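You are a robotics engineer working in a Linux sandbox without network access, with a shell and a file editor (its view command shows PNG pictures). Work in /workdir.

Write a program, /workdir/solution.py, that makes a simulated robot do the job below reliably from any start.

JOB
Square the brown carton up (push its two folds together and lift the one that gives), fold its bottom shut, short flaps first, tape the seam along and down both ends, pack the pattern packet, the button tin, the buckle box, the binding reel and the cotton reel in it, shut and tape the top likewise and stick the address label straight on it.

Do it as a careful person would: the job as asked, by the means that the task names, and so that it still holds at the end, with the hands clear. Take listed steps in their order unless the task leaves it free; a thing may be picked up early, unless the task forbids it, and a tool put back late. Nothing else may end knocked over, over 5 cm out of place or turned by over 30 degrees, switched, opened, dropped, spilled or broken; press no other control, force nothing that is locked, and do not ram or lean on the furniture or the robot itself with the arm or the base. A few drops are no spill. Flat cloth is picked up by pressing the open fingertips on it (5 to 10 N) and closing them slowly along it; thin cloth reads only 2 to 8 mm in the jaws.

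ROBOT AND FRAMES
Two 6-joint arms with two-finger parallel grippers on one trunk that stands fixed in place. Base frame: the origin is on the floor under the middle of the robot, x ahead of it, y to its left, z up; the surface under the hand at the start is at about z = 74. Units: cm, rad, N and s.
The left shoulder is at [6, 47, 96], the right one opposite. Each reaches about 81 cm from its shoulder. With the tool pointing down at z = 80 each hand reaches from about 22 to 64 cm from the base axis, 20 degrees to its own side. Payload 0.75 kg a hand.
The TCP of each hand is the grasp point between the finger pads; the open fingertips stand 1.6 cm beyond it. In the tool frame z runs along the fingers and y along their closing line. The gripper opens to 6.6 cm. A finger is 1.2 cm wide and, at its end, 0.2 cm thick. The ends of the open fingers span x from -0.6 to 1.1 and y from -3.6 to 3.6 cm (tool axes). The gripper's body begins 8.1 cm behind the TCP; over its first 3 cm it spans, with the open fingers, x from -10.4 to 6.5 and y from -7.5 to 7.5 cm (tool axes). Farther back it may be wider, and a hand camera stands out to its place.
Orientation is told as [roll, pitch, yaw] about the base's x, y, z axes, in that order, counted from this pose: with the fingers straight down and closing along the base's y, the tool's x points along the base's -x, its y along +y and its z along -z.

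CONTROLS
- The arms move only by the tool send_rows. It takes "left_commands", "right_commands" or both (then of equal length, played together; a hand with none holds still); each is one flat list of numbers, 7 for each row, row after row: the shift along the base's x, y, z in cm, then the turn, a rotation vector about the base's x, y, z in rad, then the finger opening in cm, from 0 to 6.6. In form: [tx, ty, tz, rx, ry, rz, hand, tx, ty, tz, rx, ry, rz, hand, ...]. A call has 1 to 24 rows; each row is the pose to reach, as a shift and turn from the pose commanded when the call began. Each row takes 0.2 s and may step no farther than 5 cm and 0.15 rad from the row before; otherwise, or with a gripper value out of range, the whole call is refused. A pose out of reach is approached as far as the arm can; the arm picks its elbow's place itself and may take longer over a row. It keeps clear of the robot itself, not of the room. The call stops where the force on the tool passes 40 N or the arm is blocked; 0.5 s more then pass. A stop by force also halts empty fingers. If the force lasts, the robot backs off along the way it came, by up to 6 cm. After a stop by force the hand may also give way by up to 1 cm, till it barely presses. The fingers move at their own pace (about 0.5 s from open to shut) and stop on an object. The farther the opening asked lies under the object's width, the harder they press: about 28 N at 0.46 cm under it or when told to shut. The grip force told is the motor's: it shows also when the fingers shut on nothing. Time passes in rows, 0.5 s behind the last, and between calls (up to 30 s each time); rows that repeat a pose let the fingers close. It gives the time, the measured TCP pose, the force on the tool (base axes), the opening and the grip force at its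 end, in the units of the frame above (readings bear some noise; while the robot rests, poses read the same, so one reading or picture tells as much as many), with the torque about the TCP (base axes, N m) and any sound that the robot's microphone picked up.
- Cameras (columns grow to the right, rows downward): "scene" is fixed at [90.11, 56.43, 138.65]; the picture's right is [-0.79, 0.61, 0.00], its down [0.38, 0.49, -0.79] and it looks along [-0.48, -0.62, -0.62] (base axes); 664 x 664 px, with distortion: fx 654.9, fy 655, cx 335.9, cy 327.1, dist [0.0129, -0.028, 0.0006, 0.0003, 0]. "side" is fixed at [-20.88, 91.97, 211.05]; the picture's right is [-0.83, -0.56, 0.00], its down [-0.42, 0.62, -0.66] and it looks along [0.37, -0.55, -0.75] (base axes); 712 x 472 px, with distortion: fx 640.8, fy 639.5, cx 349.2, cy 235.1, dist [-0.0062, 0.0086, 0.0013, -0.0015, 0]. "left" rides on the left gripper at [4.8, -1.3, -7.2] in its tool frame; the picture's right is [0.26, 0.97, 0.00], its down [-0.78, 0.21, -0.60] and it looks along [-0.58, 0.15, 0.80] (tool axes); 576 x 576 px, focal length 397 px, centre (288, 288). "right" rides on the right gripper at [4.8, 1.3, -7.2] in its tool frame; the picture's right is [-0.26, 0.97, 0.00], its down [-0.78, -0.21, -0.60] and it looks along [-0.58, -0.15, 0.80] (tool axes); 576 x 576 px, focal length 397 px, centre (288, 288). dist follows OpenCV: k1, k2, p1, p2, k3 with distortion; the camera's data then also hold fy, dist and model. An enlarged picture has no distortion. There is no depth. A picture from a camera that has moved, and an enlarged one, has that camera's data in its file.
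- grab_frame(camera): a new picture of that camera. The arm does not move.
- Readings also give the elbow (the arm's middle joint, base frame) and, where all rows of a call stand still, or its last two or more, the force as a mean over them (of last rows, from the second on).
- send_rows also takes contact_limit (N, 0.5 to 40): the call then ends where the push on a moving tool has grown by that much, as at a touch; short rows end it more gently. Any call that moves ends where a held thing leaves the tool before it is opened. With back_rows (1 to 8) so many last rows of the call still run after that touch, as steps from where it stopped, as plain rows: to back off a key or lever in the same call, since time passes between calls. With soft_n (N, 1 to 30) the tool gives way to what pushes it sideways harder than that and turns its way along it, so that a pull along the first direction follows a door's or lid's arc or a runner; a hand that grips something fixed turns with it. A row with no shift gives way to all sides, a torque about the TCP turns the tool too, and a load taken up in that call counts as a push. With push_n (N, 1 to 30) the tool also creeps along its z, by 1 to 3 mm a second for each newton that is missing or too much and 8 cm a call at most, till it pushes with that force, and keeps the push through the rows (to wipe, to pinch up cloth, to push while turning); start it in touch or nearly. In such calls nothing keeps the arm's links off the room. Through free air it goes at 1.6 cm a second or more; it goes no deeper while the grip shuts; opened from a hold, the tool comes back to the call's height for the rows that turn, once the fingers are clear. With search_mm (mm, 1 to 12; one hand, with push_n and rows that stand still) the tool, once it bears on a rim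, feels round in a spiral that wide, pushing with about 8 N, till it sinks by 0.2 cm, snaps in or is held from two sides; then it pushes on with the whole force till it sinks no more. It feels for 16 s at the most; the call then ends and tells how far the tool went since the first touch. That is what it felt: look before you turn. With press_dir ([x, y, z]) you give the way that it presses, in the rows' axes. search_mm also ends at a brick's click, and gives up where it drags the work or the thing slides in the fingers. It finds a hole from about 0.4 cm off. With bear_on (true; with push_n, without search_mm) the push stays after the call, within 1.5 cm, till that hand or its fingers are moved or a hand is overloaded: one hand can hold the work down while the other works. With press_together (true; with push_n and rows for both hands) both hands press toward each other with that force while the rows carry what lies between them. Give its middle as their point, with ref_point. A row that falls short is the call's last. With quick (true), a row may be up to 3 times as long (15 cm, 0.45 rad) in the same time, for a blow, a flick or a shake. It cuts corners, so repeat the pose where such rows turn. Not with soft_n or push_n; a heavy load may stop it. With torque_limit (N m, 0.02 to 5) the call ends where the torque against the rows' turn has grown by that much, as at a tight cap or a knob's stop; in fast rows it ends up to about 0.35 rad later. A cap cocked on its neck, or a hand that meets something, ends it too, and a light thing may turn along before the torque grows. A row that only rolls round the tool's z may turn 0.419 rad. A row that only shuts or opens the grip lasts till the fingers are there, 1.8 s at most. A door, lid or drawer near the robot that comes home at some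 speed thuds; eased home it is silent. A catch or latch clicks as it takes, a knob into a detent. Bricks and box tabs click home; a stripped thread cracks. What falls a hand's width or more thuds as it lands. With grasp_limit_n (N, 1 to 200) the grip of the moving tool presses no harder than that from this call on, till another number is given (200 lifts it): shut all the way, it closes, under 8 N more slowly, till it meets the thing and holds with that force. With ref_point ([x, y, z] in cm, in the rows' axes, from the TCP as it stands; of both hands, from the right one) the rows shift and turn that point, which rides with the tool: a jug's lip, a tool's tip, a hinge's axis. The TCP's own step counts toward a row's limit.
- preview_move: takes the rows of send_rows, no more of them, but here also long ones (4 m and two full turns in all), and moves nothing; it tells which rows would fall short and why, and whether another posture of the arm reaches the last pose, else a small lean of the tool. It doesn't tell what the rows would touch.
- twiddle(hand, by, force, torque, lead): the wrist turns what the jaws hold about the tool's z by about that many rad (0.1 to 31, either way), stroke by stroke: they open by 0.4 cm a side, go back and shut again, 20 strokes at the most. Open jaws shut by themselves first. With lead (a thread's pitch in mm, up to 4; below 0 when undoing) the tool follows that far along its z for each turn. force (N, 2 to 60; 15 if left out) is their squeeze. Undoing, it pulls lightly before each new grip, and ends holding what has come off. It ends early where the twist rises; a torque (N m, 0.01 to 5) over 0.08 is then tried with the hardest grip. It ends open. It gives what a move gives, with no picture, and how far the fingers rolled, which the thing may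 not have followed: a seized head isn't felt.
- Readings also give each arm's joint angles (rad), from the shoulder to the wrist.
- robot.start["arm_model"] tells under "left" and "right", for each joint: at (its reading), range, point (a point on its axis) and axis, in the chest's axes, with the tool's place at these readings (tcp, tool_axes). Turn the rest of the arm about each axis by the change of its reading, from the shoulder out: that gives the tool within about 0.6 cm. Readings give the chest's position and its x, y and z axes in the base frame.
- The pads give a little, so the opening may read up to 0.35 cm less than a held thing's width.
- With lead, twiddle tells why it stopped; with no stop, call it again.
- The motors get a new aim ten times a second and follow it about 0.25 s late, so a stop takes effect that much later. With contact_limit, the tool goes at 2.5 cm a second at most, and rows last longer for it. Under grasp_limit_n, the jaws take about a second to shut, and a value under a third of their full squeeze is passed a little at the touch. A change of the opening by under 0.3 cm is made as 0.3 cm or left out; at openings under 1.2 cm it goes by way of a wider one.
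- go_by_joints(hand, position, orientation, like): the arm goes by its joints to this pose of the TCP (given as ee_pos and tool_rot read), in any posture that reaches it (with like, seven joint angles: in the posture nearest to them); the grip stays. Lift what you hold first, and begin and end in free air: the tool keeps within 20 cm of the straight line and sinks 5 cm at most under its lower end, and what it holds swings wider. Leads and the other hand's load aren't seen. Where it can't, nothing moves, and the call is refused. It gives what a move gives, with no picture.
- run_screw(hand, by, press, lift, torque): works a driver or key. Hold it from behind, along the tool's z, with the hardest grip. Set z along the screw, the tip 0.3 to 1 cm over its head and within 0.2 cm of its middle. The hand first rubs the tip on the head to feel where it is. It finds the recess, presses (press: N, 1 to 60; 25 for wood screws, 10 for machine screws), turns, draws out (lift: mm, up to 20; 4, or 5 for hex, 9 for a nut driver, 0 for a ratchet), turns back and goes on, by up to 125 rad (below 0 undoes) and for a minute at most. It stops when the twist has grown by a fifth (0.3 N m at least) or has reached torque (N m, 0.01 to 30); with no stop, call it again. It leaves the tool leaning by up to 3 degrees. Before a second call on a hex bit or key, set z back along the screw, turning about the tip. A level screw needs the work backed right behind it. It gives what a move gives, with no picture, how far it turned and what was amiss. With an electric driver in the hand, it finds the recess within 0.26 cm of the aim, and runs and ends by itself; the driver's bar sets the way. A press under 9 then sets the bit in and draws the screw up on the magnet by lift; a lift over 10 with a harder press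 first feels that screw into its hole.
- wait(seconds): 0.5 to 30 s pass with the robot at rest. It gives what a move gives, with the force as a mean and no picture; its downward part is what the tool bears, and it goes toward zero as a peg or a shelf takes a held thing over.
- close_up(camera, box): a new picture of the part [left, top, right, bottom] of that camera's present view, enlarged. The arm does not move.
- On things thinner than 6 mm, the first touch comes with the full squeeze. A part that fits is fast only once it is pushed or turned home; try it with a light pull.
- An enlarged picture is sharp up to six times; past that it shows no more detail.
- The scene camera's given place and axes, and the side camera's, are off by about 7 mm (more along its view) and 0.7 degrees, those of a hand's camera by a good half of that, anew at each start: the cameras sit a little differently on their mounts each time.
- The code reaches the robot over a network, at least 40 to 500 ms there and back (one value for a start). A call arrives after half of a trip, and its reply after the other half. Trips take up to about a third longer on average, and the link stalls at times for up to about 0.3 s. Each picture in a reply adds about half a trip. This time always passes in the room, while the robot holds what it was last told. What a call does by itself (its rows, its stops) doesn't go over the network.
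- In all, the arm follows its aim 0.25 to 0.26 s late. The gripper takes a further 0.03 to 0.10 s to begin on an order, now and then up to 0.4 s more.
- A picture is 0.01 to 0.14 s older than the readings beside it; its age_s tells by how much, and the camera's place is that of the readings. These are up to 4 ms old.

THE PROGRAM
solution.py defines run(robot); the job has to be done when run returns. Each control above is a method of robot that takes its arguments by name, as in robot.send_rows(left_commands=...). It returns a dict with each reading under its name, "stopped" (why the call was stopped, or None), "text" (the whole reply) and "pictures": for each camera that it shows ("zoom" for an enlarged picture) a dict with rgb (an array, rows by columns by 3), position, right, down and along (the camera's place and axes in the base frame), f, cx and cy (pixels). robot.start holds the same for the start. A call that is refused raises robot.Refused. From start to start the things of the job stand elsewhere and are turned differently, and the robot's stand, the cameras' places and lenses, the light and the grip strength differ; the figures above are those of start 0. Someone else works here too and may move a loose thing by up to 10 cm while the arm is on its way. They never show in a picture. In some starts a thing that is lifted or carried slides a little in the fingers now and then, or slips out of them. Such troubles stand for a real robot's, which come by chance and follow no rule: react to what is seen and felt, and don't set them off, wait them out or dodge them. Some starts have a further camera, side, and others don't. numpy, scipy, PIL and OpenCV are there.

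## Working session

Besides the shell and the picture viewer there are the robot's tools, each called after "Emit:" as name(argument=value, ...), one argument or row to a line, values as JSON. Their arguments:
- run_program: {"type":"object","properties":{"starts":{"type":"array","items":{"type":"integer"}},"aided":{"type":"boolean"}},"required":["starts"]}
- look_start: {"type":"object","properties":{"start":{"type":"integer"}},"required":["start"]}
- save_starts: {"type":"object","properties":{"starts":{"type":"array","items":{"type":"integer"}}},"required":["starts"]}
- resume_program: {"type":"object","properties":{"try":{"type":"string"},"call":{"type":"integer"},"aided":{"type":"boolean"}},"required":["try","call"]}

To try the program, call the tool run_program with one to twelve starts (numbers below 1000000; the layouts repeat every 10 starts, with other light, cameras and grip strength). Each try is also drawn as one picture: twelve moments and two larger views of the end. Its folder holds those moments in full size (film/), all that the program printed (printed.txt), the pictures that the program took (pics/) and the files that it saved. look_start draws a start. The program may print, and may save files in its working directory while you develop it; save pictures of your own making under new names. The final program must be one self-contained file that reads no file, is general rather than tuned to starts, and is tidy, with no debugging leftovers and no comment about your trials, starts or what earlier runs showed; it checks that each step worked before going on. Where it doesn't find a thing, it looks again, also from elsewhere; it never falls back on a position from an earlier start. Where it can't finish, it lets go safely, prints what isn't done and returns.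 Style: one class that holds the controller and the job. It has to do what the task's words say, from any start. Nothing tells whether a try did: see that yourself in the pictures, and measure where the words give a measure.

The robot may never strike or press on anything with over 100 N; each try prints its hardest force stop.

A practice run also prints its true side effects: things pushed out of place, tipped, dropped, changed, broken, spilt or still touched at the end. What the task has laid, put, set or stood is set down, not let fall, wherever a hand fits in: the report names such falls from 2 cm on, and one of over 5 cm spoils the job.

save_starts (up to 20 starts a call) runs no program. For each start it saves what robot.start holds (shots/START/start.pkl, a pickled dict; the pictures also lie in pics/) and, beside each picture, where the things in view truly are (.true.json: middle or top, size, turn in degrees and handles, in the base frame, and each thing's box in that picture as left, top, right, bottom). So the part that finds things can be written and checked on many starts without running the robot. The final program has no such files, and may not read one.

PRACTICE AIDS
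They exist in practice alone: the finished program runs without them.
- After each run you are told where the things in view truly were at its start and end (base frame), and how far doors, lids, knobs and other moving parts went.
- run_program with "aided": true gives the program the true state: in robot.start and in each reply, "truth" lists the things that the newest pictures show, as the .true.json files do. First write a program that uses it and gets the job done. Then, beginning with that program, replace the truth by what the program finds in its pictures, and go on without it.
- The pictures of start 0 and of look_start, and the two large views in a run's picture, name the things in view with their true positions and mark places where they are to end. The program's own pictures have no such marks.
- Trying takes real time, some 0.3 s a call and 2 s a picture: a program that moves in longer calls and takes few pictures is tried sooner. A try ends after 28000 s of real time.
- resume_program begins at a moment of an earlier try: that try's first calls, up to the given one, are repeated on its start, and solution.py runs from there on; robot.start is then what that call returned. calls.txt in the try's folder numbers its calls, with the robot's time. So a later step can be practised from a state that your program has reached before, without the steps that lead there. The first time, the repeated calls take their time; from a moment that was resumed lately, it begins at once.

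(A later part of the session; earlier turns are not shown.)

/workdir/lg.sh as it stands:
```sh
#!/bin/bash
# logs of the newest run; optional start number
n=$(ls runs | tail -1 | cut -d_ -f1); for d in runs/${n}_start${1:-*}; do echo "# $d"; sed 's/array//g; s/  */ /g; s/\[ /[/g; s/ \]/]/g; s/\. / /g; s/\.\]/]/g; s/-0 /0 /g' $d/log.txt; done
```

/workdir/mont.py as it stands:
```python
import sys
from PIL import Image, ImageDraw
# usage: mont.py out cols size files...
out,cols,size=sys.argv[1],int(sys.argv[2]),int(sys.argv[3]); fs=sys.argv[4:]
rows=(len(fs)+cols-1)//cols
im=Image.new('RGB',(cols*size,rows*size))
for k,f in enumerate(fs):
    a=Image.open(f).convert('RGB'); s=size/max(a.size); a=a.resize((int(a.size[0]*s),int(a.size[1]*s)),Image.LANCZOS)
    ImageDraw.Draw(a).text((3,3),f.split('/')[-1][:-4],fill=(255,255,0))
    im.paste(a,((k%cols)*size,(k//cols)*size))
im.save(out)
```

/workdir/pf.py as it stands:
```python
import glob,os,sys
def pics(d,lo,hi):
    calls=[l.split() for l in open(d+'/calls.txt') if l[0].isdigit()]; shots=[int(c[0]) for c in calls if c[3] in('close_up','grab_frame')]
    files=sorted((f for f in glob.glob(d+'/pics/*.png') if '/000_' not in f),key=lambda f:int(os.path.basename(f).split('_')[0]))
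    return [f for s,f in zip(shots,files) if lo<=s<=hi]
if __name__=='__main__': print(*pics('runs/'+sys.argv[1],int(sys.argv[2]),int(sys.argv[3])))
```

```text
truly, at the start (base frame, cm): brown carton middle [40.7, -2.8, 74.2], turned -97.0 degrees; pattern packet middle [46.2, 17.1, 75.9], turned -180.0 degrees; brown carton inside top [36.2, -2.3, 81.8], turned -97.0 degrees; button tin middle [51.3, 26.0, 76.1], turned 176.0 degrees; buckle box middle [42.3, 26.6, 76.0], turned 168.0 degrees; binding reel middle [51.9, 34.6, 76.0], turned 176.0 degrees; cotton reel middle [42.9, 35.2, 77.4], turned 176.0 degrees; address label middle [48.9, -53.2, 82.4], turned -94.0 degrees; goods board middle [46.9, 27.9, 74.4], turned 176.0 degrees; brown carton back bottom flap middle [30.1, -16.7, 75.1], turned to 0.0 degrees (shut 90.0, open 0.0); brown carton back wall middle [39.0, -17.7, 75.1], turned to 178.0 degrees (shut 90.0, open 0.0); brown carton right bottom flap middle [30.1, -20.3, 74.4], turned to -0.0 degrees (shut 90.0, open 0.0); brown carton front bottom flap middle [31.8, -1.8, 74.2], turned to 0.0 degrees (shut 90.0, open 0.0); brown carton left bottom flap middle [32.6, 1.6, 74.8], turned to 0.0 degrees (shut 90.0, open 0.0); brown carton left wall middle [41.1, 0.6, 74.8], turned to 2.0 degrees (shut 90.0, open 0.0); brown carton back top flap middle [47.8, -18.7, 75.1], turned to 0.0 degrees (shut 90.0, open 0.0)
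truly, at the end (base frame, cm): brown carton middle [43.4, 1.8, 79.2], turned -29.0 degrees; pattern packet middle [56.5, 9.4, 76.8], turned -170.0 degrees; button tin middle [40.4, 10.0, 75.2], turned -6.0 degrees; buckle box middle [35.6, -3.3, 75.8], turned 149.0 degrees; binding reel middle [47.5, 7.4, 75.1], turned 87.0 degrees; cotton reel middle [44.4, -7.1, 76.5], turned -121.0 degrees; address label middle [48.9, -53.2, 82.4], turned -94.0 degrees; label feeder middle [51.5, -53.4, 78.6], turned -94.0 degrees; red tape gun middle [47.1, -40.2, 77.8], turned 3.0 degrees; packing tool board middle [46.9, -46.2, 74.4], turned -94.0 degrees; goods board middle [47.0, 28.3, 74.4], turned 176.0 degrees
truly, parts that move: brown carton back bottom flap turns from 90 (shut) to 0 (open) degrees: 0 at the start, -6.3 to 90.3 on the way, 90 at the end; brown carton back wall turns from 90 (shut) to 0 (open) degrees: 178 at the start, 45 to 178 on the way, 91.2 at the end; brown carton right bottom flap turns from 90 (shut) to 0 (open) degrees: -0 at the start, -0 to 127.9 on the way, 89.7 at the end; brown carton front bottom flap turns from 90 (shut) to 0 (open) degrees: 0 at the start, -1 to 90.3 on the way, 90 at the end; brown carton left bottom flap turns from 90 (shut) to 0 (open) degrees: 0 at the start, 0 to 127.5 on the way, 89.7 at the end; brown carton left wall turns from 90 (shut) to 0 (open) degrees: 2 at the start, 2 to 135 on the way, 88.8 at the end; brown carton back top flap turns from 90 (shut) to 0 (open) degrees: 0 at the start, -41.3 to 90.4 on the way, 90.2 at the end; brown carton left top flap turns from 90 (shut) to 0 (open) degrees: 0 at the start, 0 to 128.8 on the way, 90 at the end

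start 241: the program ran to its end; ended at 943 s after 592 calls; force stops 0; side effects: tape gun on the floor; cotton reel was dropped, not set down; picture: runs/077_start241/film.png
truly, at the start (base frame, cm): pattern packet middle [43.7, 30.0, 75.9], turned 135.0 degrees; brown carton inside top [40.3, 0.7, 81.8], turned -100.0 degrees; button tin middle [53.6, 32.7, 76.1], turned 131.0 degrees; buckle box middle [47.7, 39.5, 76.0], turned 123.0 degrees; binding reel middle [60.1, 38.3, 76.0], turned 131.0 degrees; cotton reel middle [54.2, 45.1, 77.4], turned 131.0 degrees; address label middle [51.3, -50.7, 82.4], turned -91.0 degrees; goods board middle [51.9, 37.1, 74.4], turned 131.0 degrees; brown carton back bottom flap middle [33.4, -13.3, 75.1], turned to 0.0 degrees (shut 90.0, open 0.0); brown carton back wall middle [42.1, -14.8, 75.1], turned to 178.0 degrees (shut 90.0, open 0.0); brown carton front bottom flap middle [35.9, 1.4, 74.2], turned to 0.0 degrees (shut 90.0, open 0.0); brown carton left bottom flap middle [36.9, 4.8, 74.8], turned to 0.0 degrees (shut 90.0, open 0.0); brown carton left wall middle [45.3, 3.4, 74.8], turned to 2.0 degrees (shut 90.0, open 0.0); brown carton back top flap middle [50.9, -16.4, 75.1], turned to 0.0 degrees (shut 90.0, open 0.0); brown carton front top flap middle [53.4, -1.6, 74.2], turned to 0.0 degrees (shut 90.0, open 0.0); brown carton left top flap middle [53.6, 1.9, 74.8], turned to 0.0 degrees (shut 90.0, open 0.0)
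truly, at the end (base frame, cm): brown carton middle [44.6, 1.2, 79.2], turned -34.0 degrees; pattern packet middle [38.3, -4.7, 75.7], turned 149.0 degrees; button tin middle [41.7, -6.8, 77.9], turned 155.0 degrees; buckle box middle [35.8, -3.2, 77.8], turned 150.0 degrees; binding reel middle [41.1, -7.2, 80.2], turned 101.0 degrees; cotton reel middle [35.5, 3.5, 77.2], turned -18.0 degrees; address label middle [51.3, -50.7, 82.4], turned -91.0 degrees; label feeder middle [53.9, -50.7, 78.6], turned -91.0 degrees; packing tool board middle [48.9, -43.9, 74.4], turned -91.0 degrees; goods board middle [51.9, 37.1, 74.4], turned 131.0 degrees
truly, parts that move: brown carton back bottom flap turns from 90 (shut) to 0 (open) degrees: 0 at the start, -6.3 to 90.3 on the way, 90 at the end; brown carton back wall turns from 90 (shut) to 0 (open) degrees: 178 at the start, 45 to 178 on the way, 91.1 at the end; brown carton front bottom flap turns from 90 (shut) to 0 (open) degrees: 0 at the start, -2.7 to 90.4 on the way, 90 at the end; brown carton left bottom flap turns from 90 (shut) to 0 (open) degrees: 0 at the start, 0 to 127.9 on the way, 89.7 at the end; brown carton left wall turns from 90 (shut) to 0 (open) degrees: 2 at the start, 2 to 135 on the way, 88.9 at the end; brown carton back top flap turns from 90 (shut) to 0 (open) degrees: 0 at the start, -42.2 to 90.4 on the way, 90.2 at the end; brown carton front top flap turns from 90 (shut) to 0 (open) degrees: 0 at the start, -37.7 to 90.3 on the way, 90.3 at the end; brown carton left top flap turns from 90 (shut) to 0 (open) degrees: 0 at the start, 0 to 129 on the way, 90 at the end
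```

```bash
cd /workdir && ./lg.sh 233 | cut -c1-220 | tail -50
```

```text
#76 up le[0.2 0.1 -0.1]F[-12 13 -5] re[-0.3 0 -0]F[2 0 0] th=75 B[b-2] C[39.5 2.3 87.5] y101
#81 fit [39.9 2.2 100.2 106.3 -1.7 -0.6 -0.4 1.2] v2 0.00 L137 err[0.1 -0.3 0 0.1 0.6] th=74 C[39.8 2.5 86.6] y100
== #81 fold the bottom shut t153 real304
#84 anchor gap 0.24
#86 fit [39.8 2.2 100.2 106.2 0.1 -0.3 -1.9 0.7] v2 0.00 L118 err[0.2 -0.3 0 0.2 0.5] th=74 C[39.7 2.5 86.7] y100
#89 60 le[-0.1 0 -0.2]F[0 3 3] re[0.1 0 0.3]F[-3 -7 3] th=93 B[f-2 r62] C[39.6 5.1 86.6] y101
#90 free le[-0.1 0 -0.2]F[0 2 2] re[-0.1 -0.1 0.1]F[-9 -7 -2] th=84 B[r29] C[39.8 3.8 86.7] y101
#91 90 le[0 0.1 -0.2]F[2 0 3] re[-0.4 0.2 -0.3]F[4 6 4] th=90 B[r96] C[39.6 4.7 86.6] y101
#92 over le[0 0 -0.3]F[0 0 2] re[0 0.3 0.5]F[3 8 11] th=87 B[r128] C[39.8 4.3 86.6] y101
#93 let le[0 0 -0.3]F[0 0 3] re[0.1 -0.1 0]F[1 0 -3] th=87 B[r69] C[39.7 4.2 86.6] y101
#96 fit [39.7 4.1 100.4 93.6 -1.7 0.7 -3 66.2] v2 0.00 L111 err[0.1 -0.2 0.2 -0.2 0.4] th=87 B[r69] C[39.7 4.2 86.5] y101
#100 fit [39.8 4.1 100.7 93.7 -1.5 1.2 -2.7 66] v2 0.00 L106 err[0.1 -0.1 0 0.2 0.5] th=87 B[r69] C[39.7 4.2 86.6] y101
#103 anchor gap 0.24
#105 fit [39.7 4 100.6 93.8 -0.8 1 -2.6 66] v2 0.00 L100 err[0.1 -0.2 0 0 0.6] th=87 B[r69] C[39.6 4.2 86.7] y101
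#108 60 le[0 -0.2 0.1]F[-4 5 3] re[0.3 -0.3 -0.3]F[-3 -6 1] th=87 B[f-2 l58 r67] C[40 4 86.6] y101
#109 free le[0 0 0]F[-6 4 -1] re[0.3 -0.3 -0.2]F[-2 -4 2] th=87 B[f-2 l27 r67] C[40 4 86.6] y101
#110 90 le[-0.2 -0.4 0.4]F[1 -2 6] re[0.3 -0.3 -0.2]F[-3 -4 1] th=87 B[f-2 l86 r67] C[39.8 4.1 86.6] y100
#111 over le[-0.1 -0.7 0.7]F[4 -9 13] re[0.3 -0.2 -0.2]F[0 -1 1] th=88 B[f-2 l127 r67] C[39.9 4.2 86.6] y101
#112 let le[0 -0.1 0.1]F[0 0 -4] re[0.2 -0.2 -0.2]F[-2 -2 2] th=87 B[f-2 l71 r67] C[39.9 4.1 86.6] y101
#115 fit [39.9 3.9 100.4 93.7 -1.7 71.2 -0.9 64.2] v2 0.00 L96 err[0.1 -0.2 0 -0.2 0.5] th=87 B[f-2 l71 r67] C[39.9 4.1 86.6] y101
#120 fit [38.7 -5.4 146 93 -3 71.2 -0.3 63.6] v2 0.00 L89 err[-0.1 -0.4 0 -1 -0.2] th=87 B[l67 r67] C[38.8 -5 86.6] y147
#124 49 le[0.3 0.7 -0.7]F[-2 9 5] re[0 -0.2 -0]F[3 2 12] th=87 B[b48 l89 r100] C[38.5 -5.4 86.5] y146
#127 fit [38.6 -5.9 145.8 91.3 47.3 85 0.6 87] v2 0.01 L45 err[0.2 -0.3 -0.1 -0.2 -1.3] th=87 B[b48 l89 r89] C[38.5 -5.6 86.7] y146
#129 near 0.8 le[0 0.4 -0.7]F[2 8 2] re[0.5 -0.6 0]F[-10 -12 0] th=87 B[f22 b49 l89 r89] C[38.9 -5.5 86.6] y150
#130 near 1.3 le[-0.1 0.3 -0.7]F[2 7 1] re[0.3 -0.4 -0.5]F[-8 -10 2] th=87 B[f59 b49 l89 r89] C[38.9 -5.6 86.5] y150
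#131 near 2.0 le[0.1 0.5 -0.8]F[-2 6 1] re[0.4 -0.2 0.4]F[4 -3 26] th=87 B[f90 b49 l90 r90] C[39 -5.4 86.6] y150
#132 off le[0 -0.1 0]F[2 -8 -1] re[0.5 -0.1 0.3]F[4 -1 23] th=87 B[f90 b26 l90 r90] T[f-2] C[39.1 -5.2 86.6] y150
#134 far90 le[-0.3 -0.3 0.2]F[-4 2 23] re[0.4 -0.2 0.3]F[-2 -6 25] th=87 B[f90 b90 l90 r90] C[38.9 -5.4 86.6] y149
#136 held le[-1.1 -0.9 -0.1]F[-7 7 22] re[-0.1 -0.1 -0]F[8 4 0] th=87 B[f90 b90 l90 r90] C[38.6 -6 86.6] y150
#138 fit [38.6 -5.9 149 90.1 90 90 90 90] v2 0.03 L48 err[0.1 0.2 0 -0.2 -2.5] th=87 B[f90 b90 l90 r90] C[38.5 -6.1 86.6] y149
== #138 tape the bottom t250 real519
#142 fit [44.5 -33.1 10.8 77.8] v3 0.04 L74 gun err[-0.2 -0.2 0] tilt 0/0 yaw 10.0
#146 fit [44.5 -33.1 11.1 77.8] v3 0.07 L56 gun err[-0.2 -0.3 0] tilt 0/0 yaw 10.0
#148 gun gap 2.16 q [0.4 0.4 2.6 -2.9 0.6 -0.1]
 MOVED #149 red tape gun [44.7 -32.9 77.8] [43.3 -35.1 77.8] near13
 !! #149 take_gun:1394 stopped in row 9 (right hand): the held thing left the tool; the commanded pose is now the
#156 search tape gun [43 -35.5 35] 0.76
#160 fit [43.1 -35.3 35.7 77.9] v3 0.05 L82 gun err[-0.3 0 0.1] tilt 0/0 yaw 34.0
 !! #161 take_gun:1386 stopped in row 4 (right hand): the force on the tool passed its limit at 46 N (the reading
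#161 gun gap 6.56 q [-0.1 0.2 2.6 2.2 0.7 0.3]
#167 search tape gun [43 -35.5 35] 0.77
#171 fit [43.2 -35.3 35.1 77.8] v3 0.05 L85 gun err[-0.3 0 0] tilt 0/0 yaw 34.0
 !! #172 take_gun:1386 stopped in row 4 (right hand): the force on the tool passed its limit at 50 N (the reading
#172 gun gap 6.59 q [-0.1 0.2 2.6 2.2 0.7 0.3]
#178 search tape gun [43 -35.5 35] 0.77
#182 fit [43.2 -35.3 35.7 77.8] v3 0.05 L88 gun err[-0.3 -0.1 0] tilt 0/0 yaw 34.0
 !! #183 take_gun:1386 stopped in row 4 (right hand): the force on the tool passed its limit at 55 N (the reading
#183 gun gap 6.59 q [-0.1 0.2 2.6 2.2 0.7 0.3]
#189 search tape gun [43.5 -35.5 35] 0.78
TROUBLE tape the bottom RuntimeError("the tape gun's handle is not caught") ['tape:1554', 'take_gun:1402']
```

View /workdir/runs/077_start233/film.png

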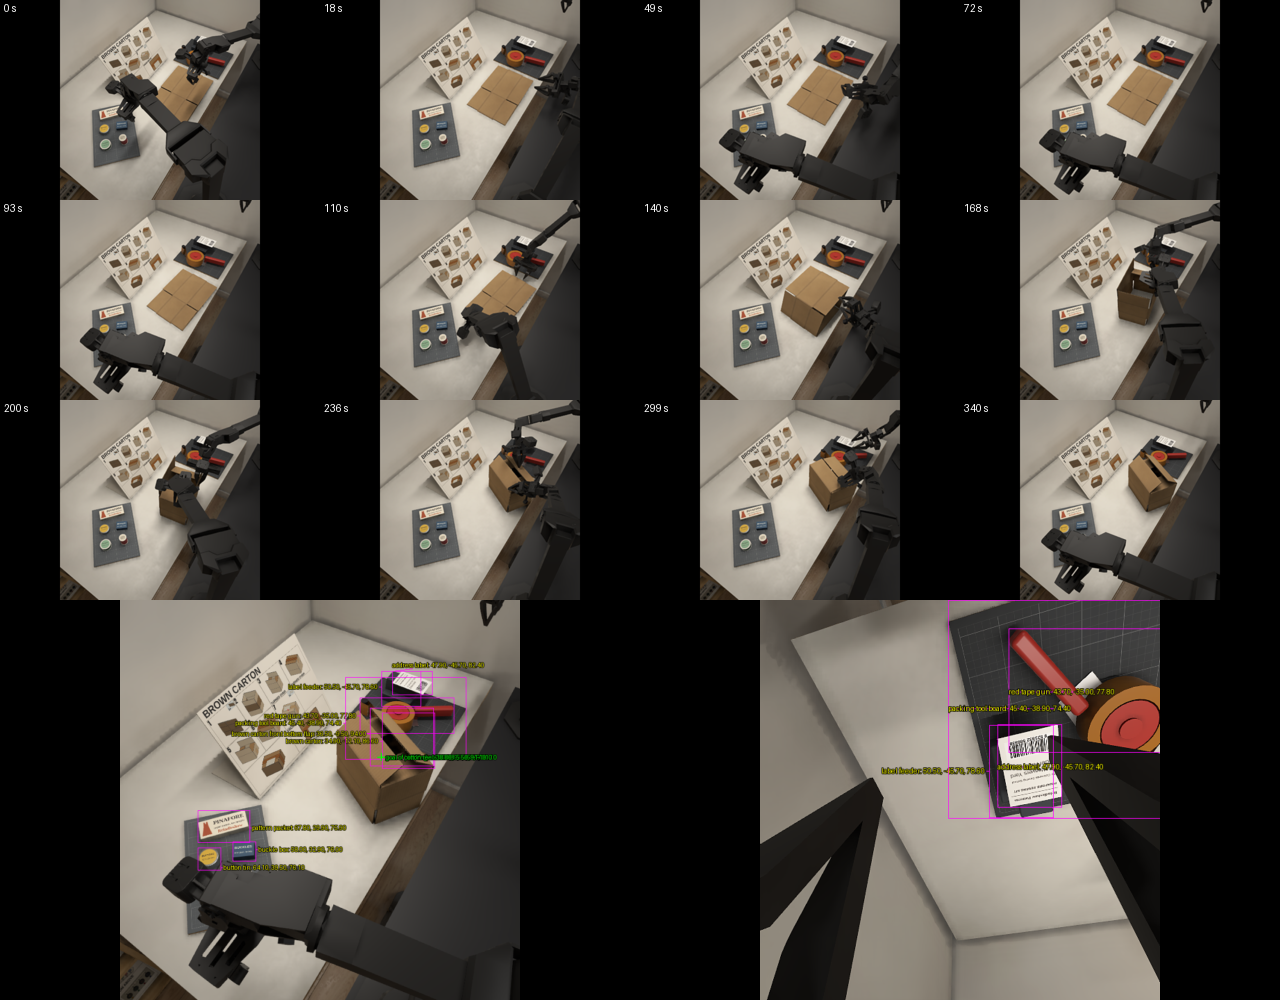

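```bash
cd /workdir && python3 pf.py 077_start233 140 170; ls runs/077_start233/*.jpg | tail -8; python3 mont.py v/m.png 1 1400 runs/077_start233/fit_0142.jpg runs/077_start233/fit_0160.jpg; sed -n 140,190p src/05_sight.py | head -5; grep -n "def gun_solids" -A22 src/05_sight.py; grep -n "TAPE_GUN =" -B3 -A6 src/05_sight.py
```

```text
runs/077_start233/pics/170_right.png runs/077_start233/pics/171_zoom.png runs/077_start233/pics/172_zoom.png runs/077_start233/pics/174_right.png runs/077_start233/pics/175_zoom.png runs/077_start233/pics/176_zoom.png runs/077_start233/pics/186_zoom.png runs/077_start233/pics/187_zoom.png runs/077_start233/pics/190_right.png runs/077_start233/pics/191_zoom.png runs/077_start233/pics/192_zoom.png runs/077_start233/pics/198_zoom.png runs/077_start233/pics/199_zoom.png runs/077_start233/pics/202_right.png runs/077_start233/pics/203_zoom.png
runs/077_start233/fit_0120.jpg
runs/077_start233/fit_0127.jpg
runs/077_start233/fit_0138.jpg
runs/077_start233/fit_0142.jpg
runs/077_start233/fit_0146.jpg
runs/077_start233/fit_0160.jpg
runs/077_start233/fit_0171.jpg
runs/077_start233/fit_0182.jpg
            x = fit(misses, guess, spread, (fine / 3, 0.12), x)
            samples, solids = gather(x, fine), shape(*x)
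            length = sum((np.abs(outside(view, solids, border)) < 0.3).sum()
                         * np.linalg.norm(solids[0][0] - view.origin) / view.f / 2
                         for view, (border, _, _) in zip(views, gather(x, 0.5, 3000)))
293:def gun_solids(centre, axes):
294-    return [disc(centre + axes @ ROLL, axes, 2 * ROLL_RADIUS, 5.0),
295-            block(centre + axes @ vec(-8.8, -1.6, 0), axes, (12.9, 2.3, 3.2))]
296-
297-
298-def resting_gun(x, y, yaw, height=TABLE + 3.8):
299-    return gun_solids(vec(x, y, height), turn(UP, yaw))
300-
301-
302-def lying(x, y, yaw, shear=2.0):
303-    """The carton on its front wall, whose middle is at x, y; `yaw` points along that wall to the left."""
304-    along = heading(yaw)
305-    centre = vec(x, y, TABLE + CARD) + (UP * sind(shear) - along * cosd(shear)) * WIDE / 2
306-    return carton_plates(centre, along, np.cross(along, UP), shear)
307-
308-
309-def standing(height):
310-    """The shape of the carton with its rim at a height; its lower flaps are straight or, under a low rim, shut."""
311-    def shape(x, y, yaw, shear, *flaps):
312-        return carton_plates(vec(x, y, height - HIGH / 2), heading(yaw), UP,
313-                             shear, flaps, [90 * (height < TABLE + HIGH + 2)] * 4)
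314-    return shape
315-
368-# face and the ways it may be turned.
369-Sought = namedtuple("Sought", "name signs masks shape height yaws")
370-FLAT_CARTON = Sought("flat carton", card_masks, card_masks, lying, TABLE + 0.7, range(50, 131, 4))
371:TAPE_GUN = Sought("tape gun", gun_masks, gun_masks, resting_gun, TABLE + 5.5, range(-40, 61, 5))
372-ADDRESS_LABEL = Sought("address label", print_masks, colour_masks("white"), label_shape, FEEDER, range(-40, 41, 10))
373-PALE, YELLOW, BLUE, GREEN, RED = map(colour_masks, ("pale", "yellow", "blue", "green", "red"))
374-# Each of the goods as it is laid out; then the pale ones as they show on the bare table, and the cotton reel lying.
375-GUISES = [guise("pattern packet", PALE, PALE, block(UP * 1.0, np.eye(3), (13.0, 5.6, 2.0))),
376-          guise("button tin", YELLOW, YELLOW, disc(UP * 2.39, np.eye(3), 4.3, 0.02)),
377-          guise("buckle box", BLUE, BLUE, block(UP * 1.1, np.eye(3), (5.6, 4.0, 2.2))),
```

```bash
cd /workdir && for s in 230 231 232 234 235 236; do ./lg.sh $s | sed -n '1p;/pack the goods/,/shut the top/p' | grep -v ' fit \[.*th=\|fingers free.*support 74.9' | grep -v '^#[0-9]* put gap\|spread' | cut -c1-150 | awk '/DROP/{p=1} /^# /{print} p{print} /TRUTH/{p=0}' ; done | head -150
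```

```text
# runs/077_start230
#249 DROP left row 8/14 tips [40.8 2.2 94.8]
#255 fit [35.9 -5.1 87.4 87.7 -17.5 1.6 -16.4 -0.3] v2 0.02 L86 
#257 search pattern packet [41.5 15.5 110] 0.72
#259 fit [41.9 15.1 114.6 75] v1 0.01 L28 pattern packet err[0.2 -0.5 0.1] yaw 115.0
#264 fit [42 15.1 114.7 74.9] v1 0.02 L18 pattern packet err[0.3 -0.5 -0] yaw 115.0
#266 pattern packet gap 5.47 22.3 le[0 -0.1 0]F[-2 1 4] th=87 B[f90 b90 l90] T[f-17] C[36 -4.8 79.2] y88
 TRUTH pattern packet [36.0, -2.7, 75.7] tilt 180 yaw -92.00
#290 DROP left row 1/10 tips [50.2 15.3 87.9]
#296 fit [35.8 -5.1 87 87.8 -17.2 1.3 -16.3 -0.2] v2 0.03 L86 
#298 search button tin [51.5 24 0] 1.00
#300 fit [52 24.3 0 75.1] v1 0.00 L12 button tin err[0.3 -0.5 1.4] yaw 176.0
#305 fit [52 24.2 0 75.2] v1 0.00 L13 button tin err[0.3 -0.6 1.5] yaw 176.0
#307 button tin gap 5.22 22.4 le[0.1 0 -0.2]F[-1 2 5] th=87 B[f90 b90 l90] T[f-17] C[36 -4.7 79.2] y88
 TRUTH button tin [35.7, -6.4, 77.9] tilt 0 yaw 127.00
#331 DROP left row 2/12 tips [43.6 17.7 87.1]
#337 fit [35.8 -5.1 87 87.8 -17.2 1.3 -16.8 -0.3] v2 0.04 L86 
#339 search buckle box [43 22 150] 0.92
#341 fit [43.5 22.3 155.4 75] v1 0.04 L23 buckle box err[0.3 -0.4 0.1] yaw 156.0
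#345 fit [43.5 22.2 155.7 74.9] v1 0.00 L25 buckle box err[0.3 -0.5 -0] yaw 156.0
#347 buckle box gap 3.9 22.5 le[-0.1 -0.1 -0.1]F[2 -2 4] th=87 B[f90 b90 l90] T[f-17] C[36 -4.7 79.2] y88
 TRUTH buckle box [35.9, 0.1, 77.8] tilt 0 yaw 87.00
#392 DROP left row 5/14 tips [47.2 11.7 95.3]
#398 fit [35.8 -5.1 87 87.7 -17.2 1.2 -16.7 -0.2] v2 0.03 L86 
#400 search cotton reel [57.5 26.5 0] 0.23
#402 search cotton reel [56.5 25 0] 0.18
#405 search cotton reel [56 23 0] 0.18
#407 search cotton reel [55.5 22.5 0] 0.26
#410 fit [53.3 24.9 0 75] v1 0.12 L4 cotton reel err[1.8 -0.5 0.8] yaw 156.0
#413 search cotton reel [57.5 26.5 0] 0.23
#415 search cotton reel [56.5 26.5 0] 0.32
#417 fit [59.4 23.6 0 75.2] v1 0.07 L2 cotton reel err[7.9 -1.8 1] yaw 156.0
#420 search cotton reel [57 22.5 0] 0.28
#422 search cotton reel [56 22 0] 0.32
#424 fit [59.3 21 0 75.1] v1 0.09 L2 cotton reel err[7.8 -4.4 0.9] yaw 156.0
#427 search cotton reel [54.5 40.5 0] 0.00
#429 search cotton reel [54.5 40.5 0] 0.00
#432 search cotton reel [53 42.5 0] 0.00
#434 search cotton reel [54.5 42.5 0] 0.00
#437 search cotton reel [53.5 6 0] 0.00
#439 search cotton reel [56.5 41.5 0] 0.00
#442 fit [35.8 -5.1 87 87.8 -17.2 1.3 -16.5 -0.3] v2 0.03 L84 
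#444 search cotton reel [51.5 25 0] 0.95
#446 fit [53.5 25.1 -10.9 73.9] v1 0.05 L10 cotton reel err[2 -0.3 -1] yaw 156.0
#448 fit [52.7 24.8 -18.5 74.3] v1 0.00 L15 cotton reel err[1.2 -0.6 -0.6] yaw 156.0
#449 fingers free [1 0.8] support 74.0 lean [-30 0] room 0.0
#452 fit [52.4 24.6 -22.5 74.7] v1 0.06 L14 cotton reel err[0.9 -0.8 -0.2] yaw 156.0
#454 cotton reel gap 4.94 21.7 le[0.1 0.1 0]F[1 -1 3] th=87 B[f90 l90] T[f-17] C[36.2 -4.7 79.2] y88
 TRUTH cotton reel [35.6, -11.1, 76.5] tilt 90 yaw 85.00
# runs/077_start231
#251 DROP left row 1/9 tips [46.6 21.2 90.9]
#257 fit [39.4 -0.6 87.2 87.3 -16.2 0 -17.5 1] v2 0.00 L88 
#259 search pattern packet [45 28 130] 0.81
#261 fit [44.9 27.6 130.7 74.8] v1 0.01 L37 pattern packet err[-0.1 0.3 -0.1] yaw 131.0
#265 fit [45.5 26.8 130.7 74.7] v1 0.00 L26 pattern packet err[0.5 -0.5 -0.2] yaw 131.0
#267 pattern packet gap 5.42 32.7 le[0 -0.1 -0]F[2 0 6] th=87 B[f90 b90 l90] T[f-17] C[39.5 -0.8 79.2] y88
 TRUTH pattern packet [39.4, 1.3, 75.7] tilt 0 yaw 86.00
#291 DROP left row 8/11 tips [41.9 0.6 94.6]
#297 fit [39.3 -0.6 87.2 87.3 -16.5 0 -17.2 0.8] v2 0.03 L87 
#299 search button tin [56 27 0] -0.73
#301 search button tin [56 27 0] -0.73
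#304 search button tin [10 -80 0] -0.00
#307 search button tin [10 -80 0] -0.00
#310 search button tin [10 -80 0] -0.00
#312 search button tin [10 -80 0] -0.00
#314 search button tin [43.5 7.5 0] 0.00
#316 search button tin [37.5 10.5 0] -0.57
#319 search button tin [10 -80 0] 0.00
#323 search button tin [10 -80 0] -0.00
#326 search button tin [10 -80 0] -0.00
#328 search button tin [10 -80 0] -0.00
TROUBLE button tin RuntimeError('the button tin is not to be seen') ['pack_one:1749']
 TRUTH button tin [38.7, 7.5, 77.9] tilt 180 yaw 41.00
#351 DROP left row 6/11 tips [46.7 13.4 94.7]
#357 fit [39.4 -0.6 87.2 87.3 -16.3 0 -17.2 0.9] v2 0.03 L88 
#359 search buckle box [50 18 90] 0.75
#361 fit [49.9 17.8 93 74.2] v1 0.07 L21 buckle box err[-0.1 0.4 -0.3] yaw 93.0
#362 fingers free [1.5 0.3] support 74.0 lean [10 0.5] room 0.0
#365 fit [49.9 17.8 92.9 74.2] v1 0.01 L22 buckle box err[-0.1 0.4 -0.3] yaw 93.0
#367 buckle box gap 3.93 32.8 le[-0.2 0.2 -0.4]F[1 -1 3] th=87 B[f90 b90 l90] T[f-17] C[39.3 -0.8 79.2] y87
 TRUTH buckle box [39.7, 2.9, 79.2] tilt 33 yaw -95.00
#411 DROP left row 10/16 tips [49.6 3.7 97.3]
#417 fit [39.4 -0.6 87.1 87.3 -16.4 0 -17.3 0.8] v2 0.03 L86 
#419 search cotton reel [53 -24.5 0] 0.41
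#421 fit [53.3 -23 0 75.2] v1 0.09 L1 binding reel err[14 -20.8 -1.1] yaw 35.0
#424 search cotton reel [32 -38 0] 0.34
#426 search cotton reel [32 -36.5 0] 0.29
#429 search cotton reel [31.5 -36 0] 0.41
#431 fit [29.1 -29.4 0 74.9] v1 0.09 L0 packing tool board err[-19.8 14.5 3] yaw -91.0
#435 search cotton reel [52 -24.5 0] 0.40
#438 search cotton reel [31 -45 0] 0.55
#440 fit [28.8 -41.8 0 75.3] v1 0.05 L1 packing tool board err[-20.1 2.1 3.4] yaw -91.0
#444 search cotton reel [29.5 -40 0] 0.11
#447 fit [39.4 -0.6 87.1 87.4 -16.3 0 -17.1 -0.5] v2 0.02 L87 
#449 search cotton reel [52 24.5 30] 0.97
#451 fit [52.5 25.4 35.9 74] v1 0.00 L15 cotton reel err[0.4 0.9 -0.9] yaw 35.0
#452 fingers free [0 1.3] support 74.0 lean [-30 0] room 0.0
#456 fit [52 25.1 34.8 74.2] v1 0.02 L15 cotton reel err[-0.1 0.6 -0.7] yaw 35.0
#458 cotton reel gap 4.88 32.9 le[0.1 0.3 -0.2]F[2 0 3] th=87 B[f90 b90 l90] T[f-17] C[39.3 -0.8 79.2] y87
 TRUTH cotton reel [38.8, -7.3, 76.5] tilt 90 yaw -93.00
# runs/077_start232
#268 DROP left row 1/16 tips [57 42.7 91.9]
#274 fit [39.5 -0.8 89 87.6 -16.6 0.4 -20.1 1.2] v2 0.02 L94 
#276 search button tin [54.5 49.5 0] 1.00
#278 fit [54.5 49.5 0 75.2] v1 0.00 L12 button tin err[-0.6 0.4 1.5] yaw -150.0
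#282 fit [54.6 49.6 0 75.3] v1 0.00 L13 button tin err[-0.5 0.5 1.6] yaw -150.0
#284 button tin gap 5.18 33.2 le[-0.1 0 -0]F[-1 0 4] th=87 C[39.3 -1.1 79.2] y88
 TRUTH button tin [39.0, -2.8, 77.9] tilt 0 yaw 149.00
#329 DROP left row 10/17 tips [52.3 13.7 93.7]
#335 fit [39.5 -0.8 89 87.7 -16.6 -0.4 -19.9 1.3] v2 0.02 L95 
#337 search binding reel [55 20 0] 0.98
#339 fit [55 20 0 74.6] v1 0.00 L12 binding reel err[-0.2 0.7 1.7] yaw 164.0
#340 fingers free [11.2 9.5] support 74.0 lean [-10 -0] room 0.0
#344 fit [55.2 20 0 74.5] v1 0.00 L12 binding reel err[0 0.7 1.6] yaw 164.0
#346 binding reel gap 5.02 32.7 le[0 0 -0.2]F[6 -3 6] th=87 B[f90 b90 l90] T[f-18] C[39.3 -1.1 79.2] y88
 TRUTH binding reel [38.9, -2.3, 80.2] tilt 0 yaw 133.00
#370 DROP left row 12/18 tips [49 4.2 97.6]
#376 fit [39.6 -0.8 89 87.6 -16.5 -0.7 -20 1.2] v2 0.04 L94 
#378 search cotton reel [54.5 33.5 0] 0.03
#380 search cotton reel [54.5 33.5 0] 0.03
#383 search cotton reel [50 21.5 0] -0.03
#386 search cotton reel [54.5 29.5 0] -0.00
#389 search cotton reel [54.5 29.5 0] -0.00
#392 search cotton reel [49 22.5 0] 0.04
#395 fit [39.6 -0.8 89.1 87.6 -16.4 0.2 -20.2 1.1] v2 0.03 L92 
#397 search cotton reel [60.5 30.5 60] 0.63
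#399 fit [63 33.2 66.2 73.5] v1 0.11 L7 cotton reel err[0.7 3.2 -0.5] yaw 152.0
#402 fit [60.6 29.4 45.2 73.9] v1 0.11 L6 cotton reel err[-1.7 -0.6 -0.1] yaw 152.0
#405 search cotton reel [61.5 31 150] 0.91
#407 fit [62.4 30.3 149.8 73.8] v1 0.00 L15 cotton reel err[0.1 0.3 -0.2] yaw 152.0
#408 fingers free [5.5 2.2] support 74.0 lean [-30 0] room 26.1
#411 fit [62.4 30.5 151.5 73.8] v1 0.00 L15 cotton reel err[0.1 0.5 -0.2] yaw 152.0
#413 cotton reel gap 4.89 33.1 le[0.1 -0.1 -0.2]F[1 0 2] th=87 B[f90 l90] T[f-18] C[39.3 -1.1 79.2] y88
 TRUTH cotton reel [39.0, -7.8, 76.5] tilt 90 yaw 89.00
# runs/077_start234
#247 DROP left row 4/12 tips [48 21.3 91.3]
#253 fit [39 -0.6 86.5 87 -16.9 1.1 -18.5 1.7] v2 0.02 L80 
#255 search pattern packet [48.5 31 70] 0.29
#257 search pattern packet [48.5 31 80] 0.24
#259 search pattern packet [48.5 31 80] 0.33
#261 fit [48.2 30 91.6 75] v1 0.11 L8 pattern packet err[1.1 1.2 -1] yaw 75.0
#266 fit [48.4 29.5 92.8 75.2] v1 0.20 L3 pattern packet err[1.3 0.7 -0.8] yaw 75.0
#267 pattern packet gap 6.6 0.0 le[0.4 -0.4 2.4]F[-10 4 34] th=87 B[f90 b90 l90] T[f-16] C[39 -0.3 79.2] y88
#272 fit [39 -0.6 86.4 86.9 -16.8 1.1 -18.2 1.9] v2 0.02 L80 
#274 search pattern packet [48.5 30.5 80] 0.22
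#276 search pattern packet [48.5 30.5 80] 0.16
#278 search pattern packet [48.5 31 80] 0.28
#280 fit [48.5 30.5 94.3 74.9] v1 0.17 L8 pattern packet err[1.2 1.9 -1.1] yaw 73.0
#285 fit [48.9 30 97.3 74.7] v1 0.25 L3 pattern packet err[1.6 1.4 -1.3] yaw 73.0
#287 pattern packet gap 5.59 32.6 le[0 0 -0.1]F[2 0 5] th=87 B[f90 b90 l90] T[f-16] C[39 -0.3 79.2] y88
```

```bash
cd /workdir && for s in 234 235 236 237 238 239 240 241; do ./lg.sh $s | sed -n '1p;/pack the goods/,$p' | grep '^# \|DROP\|TRUTH\|TROUBLE\|!! \| gap [0-9.]* [0-9]' | grep -v 'snap' | awk '/DROP/{p=1} /^# /{print} /TROUBLE/&&!p{print} p{print} /TRUTH/{p=0}' | sed 's/ le\[.*//; s/ th=.*//' | cut -c1-150; done | head -120
```

```text
# runs/077_start234
#247 DROP left row 4/12 tips [48 21.3 91.3]
#267 pattern packet gap 6.6 0.0
#287 pattern packet gap 5.59 32.6
 TRUTH pattern packet [38.5, -1.3, 75.7] tilt 0 yaw 79.00
#332 DROP left row 2/12 tips [52.9 29.6 87.3]
#349 buckle box gap 3.88 32.8
 TRUTH buckle box [39.2, 4.5, 77.8] tilt 0 yaw -93.00
#371 DROP left row 8/22 tips [53 16.8 92.1]
#387 binding reel gap 5.03 32.9
 TRUTH binding reel [38.9, -0.7, 80.2] tilt 0 yaw -123.00
#410 DROP left row 5/17 tips [59.5 25.2 102.8]
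#426 cotton reel gap 3.43 33.3
 TRUTH cotton reel [38.5, -8.7, 79.1] tilt 24 yaw -29.00
#486 DROP right row 4/12 tips [56.5 -34.4 107.2]
#489 TROUBLE in pass roll_tape
 !! #498 find:858 stopped in row 1 (right hand): the arm was blocked (hand on the other arm); the commanded 
TROUBLE tape the top Refused('it found no way there; nothing moved') ['tape:1566', 'return_gun:1412', 'find:858', 'swing:704', 'rewind:738', 'go:729',
 !! #502 let_go:1888 left hand out of reach, approached as far as the arm can:row 1 (row 1: the arm would meet the other arm; sh
# runs/077_start235
#393 DROP left row 2/14 tips [55.1 38.7 93.7]
#409 buckle box gap 3.87 32.6
 TRUTH buckle box [39.0, 4.4, 77.8] tilt 0 yaw 88.00
#433 DROP left row 6/17 tips [58.2 27.5 102.9]
#452 binding reel gap 5.02 32.9
 TRUTH binding reel [39.1, -1.4, 80.2] tilt 0 yaw -99.00
# runs/077_start236
#274 DROP left row 6/13 tips [50.4 13.4 94.2]
#291 button tin gap 5.21 33.1
 TRUTH button tin [38.9, -2.8, 77.9] tilt 0 yaw -143.00
#336 DROP left row 1/12 tips [46.3 30.7 86.7]
#353 binding reel gap 5.03 33.3
 TRUTH binding reel [39.3, -2.3, 80.2] tilt 0 yaw -137.00
# runs/077_start237
#250 DROP left row 10/17 tips [51.3 14.8 100.3]
#285 pattern packet gap 0.0 17.1
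#305 pattern packet gap 0.0 16.9
#325 pattern packet gap 0.0 17.3
#343 pattern packet gap 0.0 17.1
#360 pattern packet gap 0.0 16.0
#387 pattern packet gap 0.0 17.0
#447 pattern packet gap 1.92 22.0
TROUBLE pattern packet RuntimeError('the pattern packet does not get into the carton') ['pack_one:1750']
 TRUTH pattern packet [53.7, 21.5, 77.6] tilt 84 yaw -53.00
#472 DROP left row 3/13 tips [53 23.2 87.8]
TROUBLE button tin RuntimeError('the button tin is not to be seen') ['pack_one:1749']
 TRUTH button tin [52.0, 32.0, 77.3] tilt 34 yaw -31.00
#539 DROP left row 17/38 tips [54 20.3 92.5]
#556 buckle box gap 3.89 21.9
 TRUTH buckle box [41.5, 1.5, 75.8] tilt 180 yaw 89.00
#580 DROP left row 8/11 tips [41.9 0.2 94.6]
TROUBLE binding reel RuntimeError('the binding reel is not to be seen') ['pack_one:1749']
 TRUTH binding reel [47.7, 11.8, 75.1] tilt 180 yaw 45.00
TROUBLE cotton reel RuntimeError('the cotton reel is not to be seen') ['pack_one:1749']
#791 TROUBLE in pass , in lay
#854 TROUBLE in pass ^^^^^^^^^^^^^^^^^^^^^^^^^^^^^^^^^^^^^^
#908 TROUBLE in pass , in lay
TROUBLE tape the top RuntimeError('the tape does not cover the seam and both ends') ['tape:1572']
# runs/077_start238
#250 DROP left row 6/13 tips [51.4 15.4 94.4]
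 !! #267 put_in:1706 stopped in row 2 (left hand): the force on the tool passed its limit at 46 N (the readings
#267 pattern packet gap 6.58 0.0
#287 pattern packet gap 6.58 0.0
#302 pattern packet gap 6.58 0.2
#320 pattern packet gap 6.58 0.0
#340 pattern packet gap 6.58 0.0
#360 pattern packet gap 0.0 21.1
 !! #376 put_in:1706 stopped in row 2 (left hand): the force on the tool passed its limit at 42 N (the readings
#376 pattern packet gap 6.6 1.2
TROUBLE pattern packet RuntimeError('the pattern packet does not get into the carton') ['pack_one:1750']
 TRUTH pattern packet [54.6, 23.8, 75.6] tilt 5 yaw -98.00
#560 DROP right row 3/14 tips [42.6 -13.1 116.6]
TROUBLE tape the top LookupError('the tape gun is not to be seen') ['tape:1566', 'return_gun:1413', 'take_gun:1382', 'close_in:874', 'find:860']
# runs/077_start239
#254 DROP left row 1/9 tips [47 18.3 92]
#270 pattern packet gap 5.45 33.0
 TRUTH pattern packet [38.8, 0.0, 75.7] tilt 0 yaw 88.00
#333 DROP left row 3/16 tips [59.3 34.3 104]
#349 binding reel gap 5.11 33.3
 TRUTH binding reel [38.7, -3.3, 80.2] tilt 0 yaw -106.00
#373 DROP left row 11/15 tips [43.9 -4.5 96.8]
TROUBLE cotton reel RuntimeError('the cotton reel is not to be seen') ['pack_one:1749']
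 TRUTH cotton reel [48.3, -1.2, 75.8] tilt 90 yaw -2.00
# runs/077_start240
#249 DROP left row 7/13 tips [40.7 1.4 94.6]
#267 pattern packet gap 6.32 0.1
TROUBLE pattern packet RuntimeError('the pattern packet is not to be seen') ['pack_one:1749']
 TRUTH pattern packet [56.0, 9.6, 76.8] tilt 90 yaw -172.00
#361 DROP left row 5/11 tips [44.4 4.2 94.9]
TROUBLE button tin RuntimeError('the button tin is not to be seen') ['pack_one:1749']
 TRUTH button tin [42.6, 7.6, 75.2] tilt 180 yaw 36.00
#420 DROP left row 5/13 tips [42.2 11.2 91.7]
#435 buckle box gap 6.59 0.1
#451 buckle box gap 3.87 32.1
 TRUTH buckle box [35.6, -1.7, 75.8] tilt 0 yaw 82.00
#475 DROP left row 9/13 tips [39.6 -1.1 94.2]
TROUBLE binding reel RuntimeError('the binding reel is not to be seen') ['pack_one:1749']
 TRUTH binding reel [47.1, 9.5, 76.7] tilt 127 yaw 84.00
#535 DROP left row 7/14 tips [44.3 3.7 97.3]
#580 cotton reel gap 3.45 32.1
 TRUTH cotton reel [34.7, -11.2, 76.5] tilt 91 yaw 172.00
#683 DROP right row 9/14 tips [48.6 -42.8 98.2]
# runs/077_start241
#292 DROP left row 5/11 tips [49.4 10.1 94.6]
#309 button tin gap 5.21 31.3
 TRUTH button tin [39.4, -2.5, 77.9] tilt 0 yaw 90.00
#332 DROP left row 2/11 tips [50.3 26.4 87.9]
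#349 buckle box gap 3.9 31.2
 TRUTH buckle box [39.8, 4.1, 77.8] tilt 0 yaw 87.00
#393 DROP left row 13/16 tips [41.8 -5.8 97.3]
TROUBLE cotton reel RuntimeError('the cotton reel is not to be seen') ['pack_one:1749']
 TRUTH cotton reel [46.0, 6.3, 77.2] tilt 0 yaw -83.00
#568 DROP right row 8/17 tips [43.4 -19.1 111.2]
TROUBLE tape the top LookupError('the tape gun is not to be seen') ['tape:1566', 'return_gun:1412', 'find:860']
```

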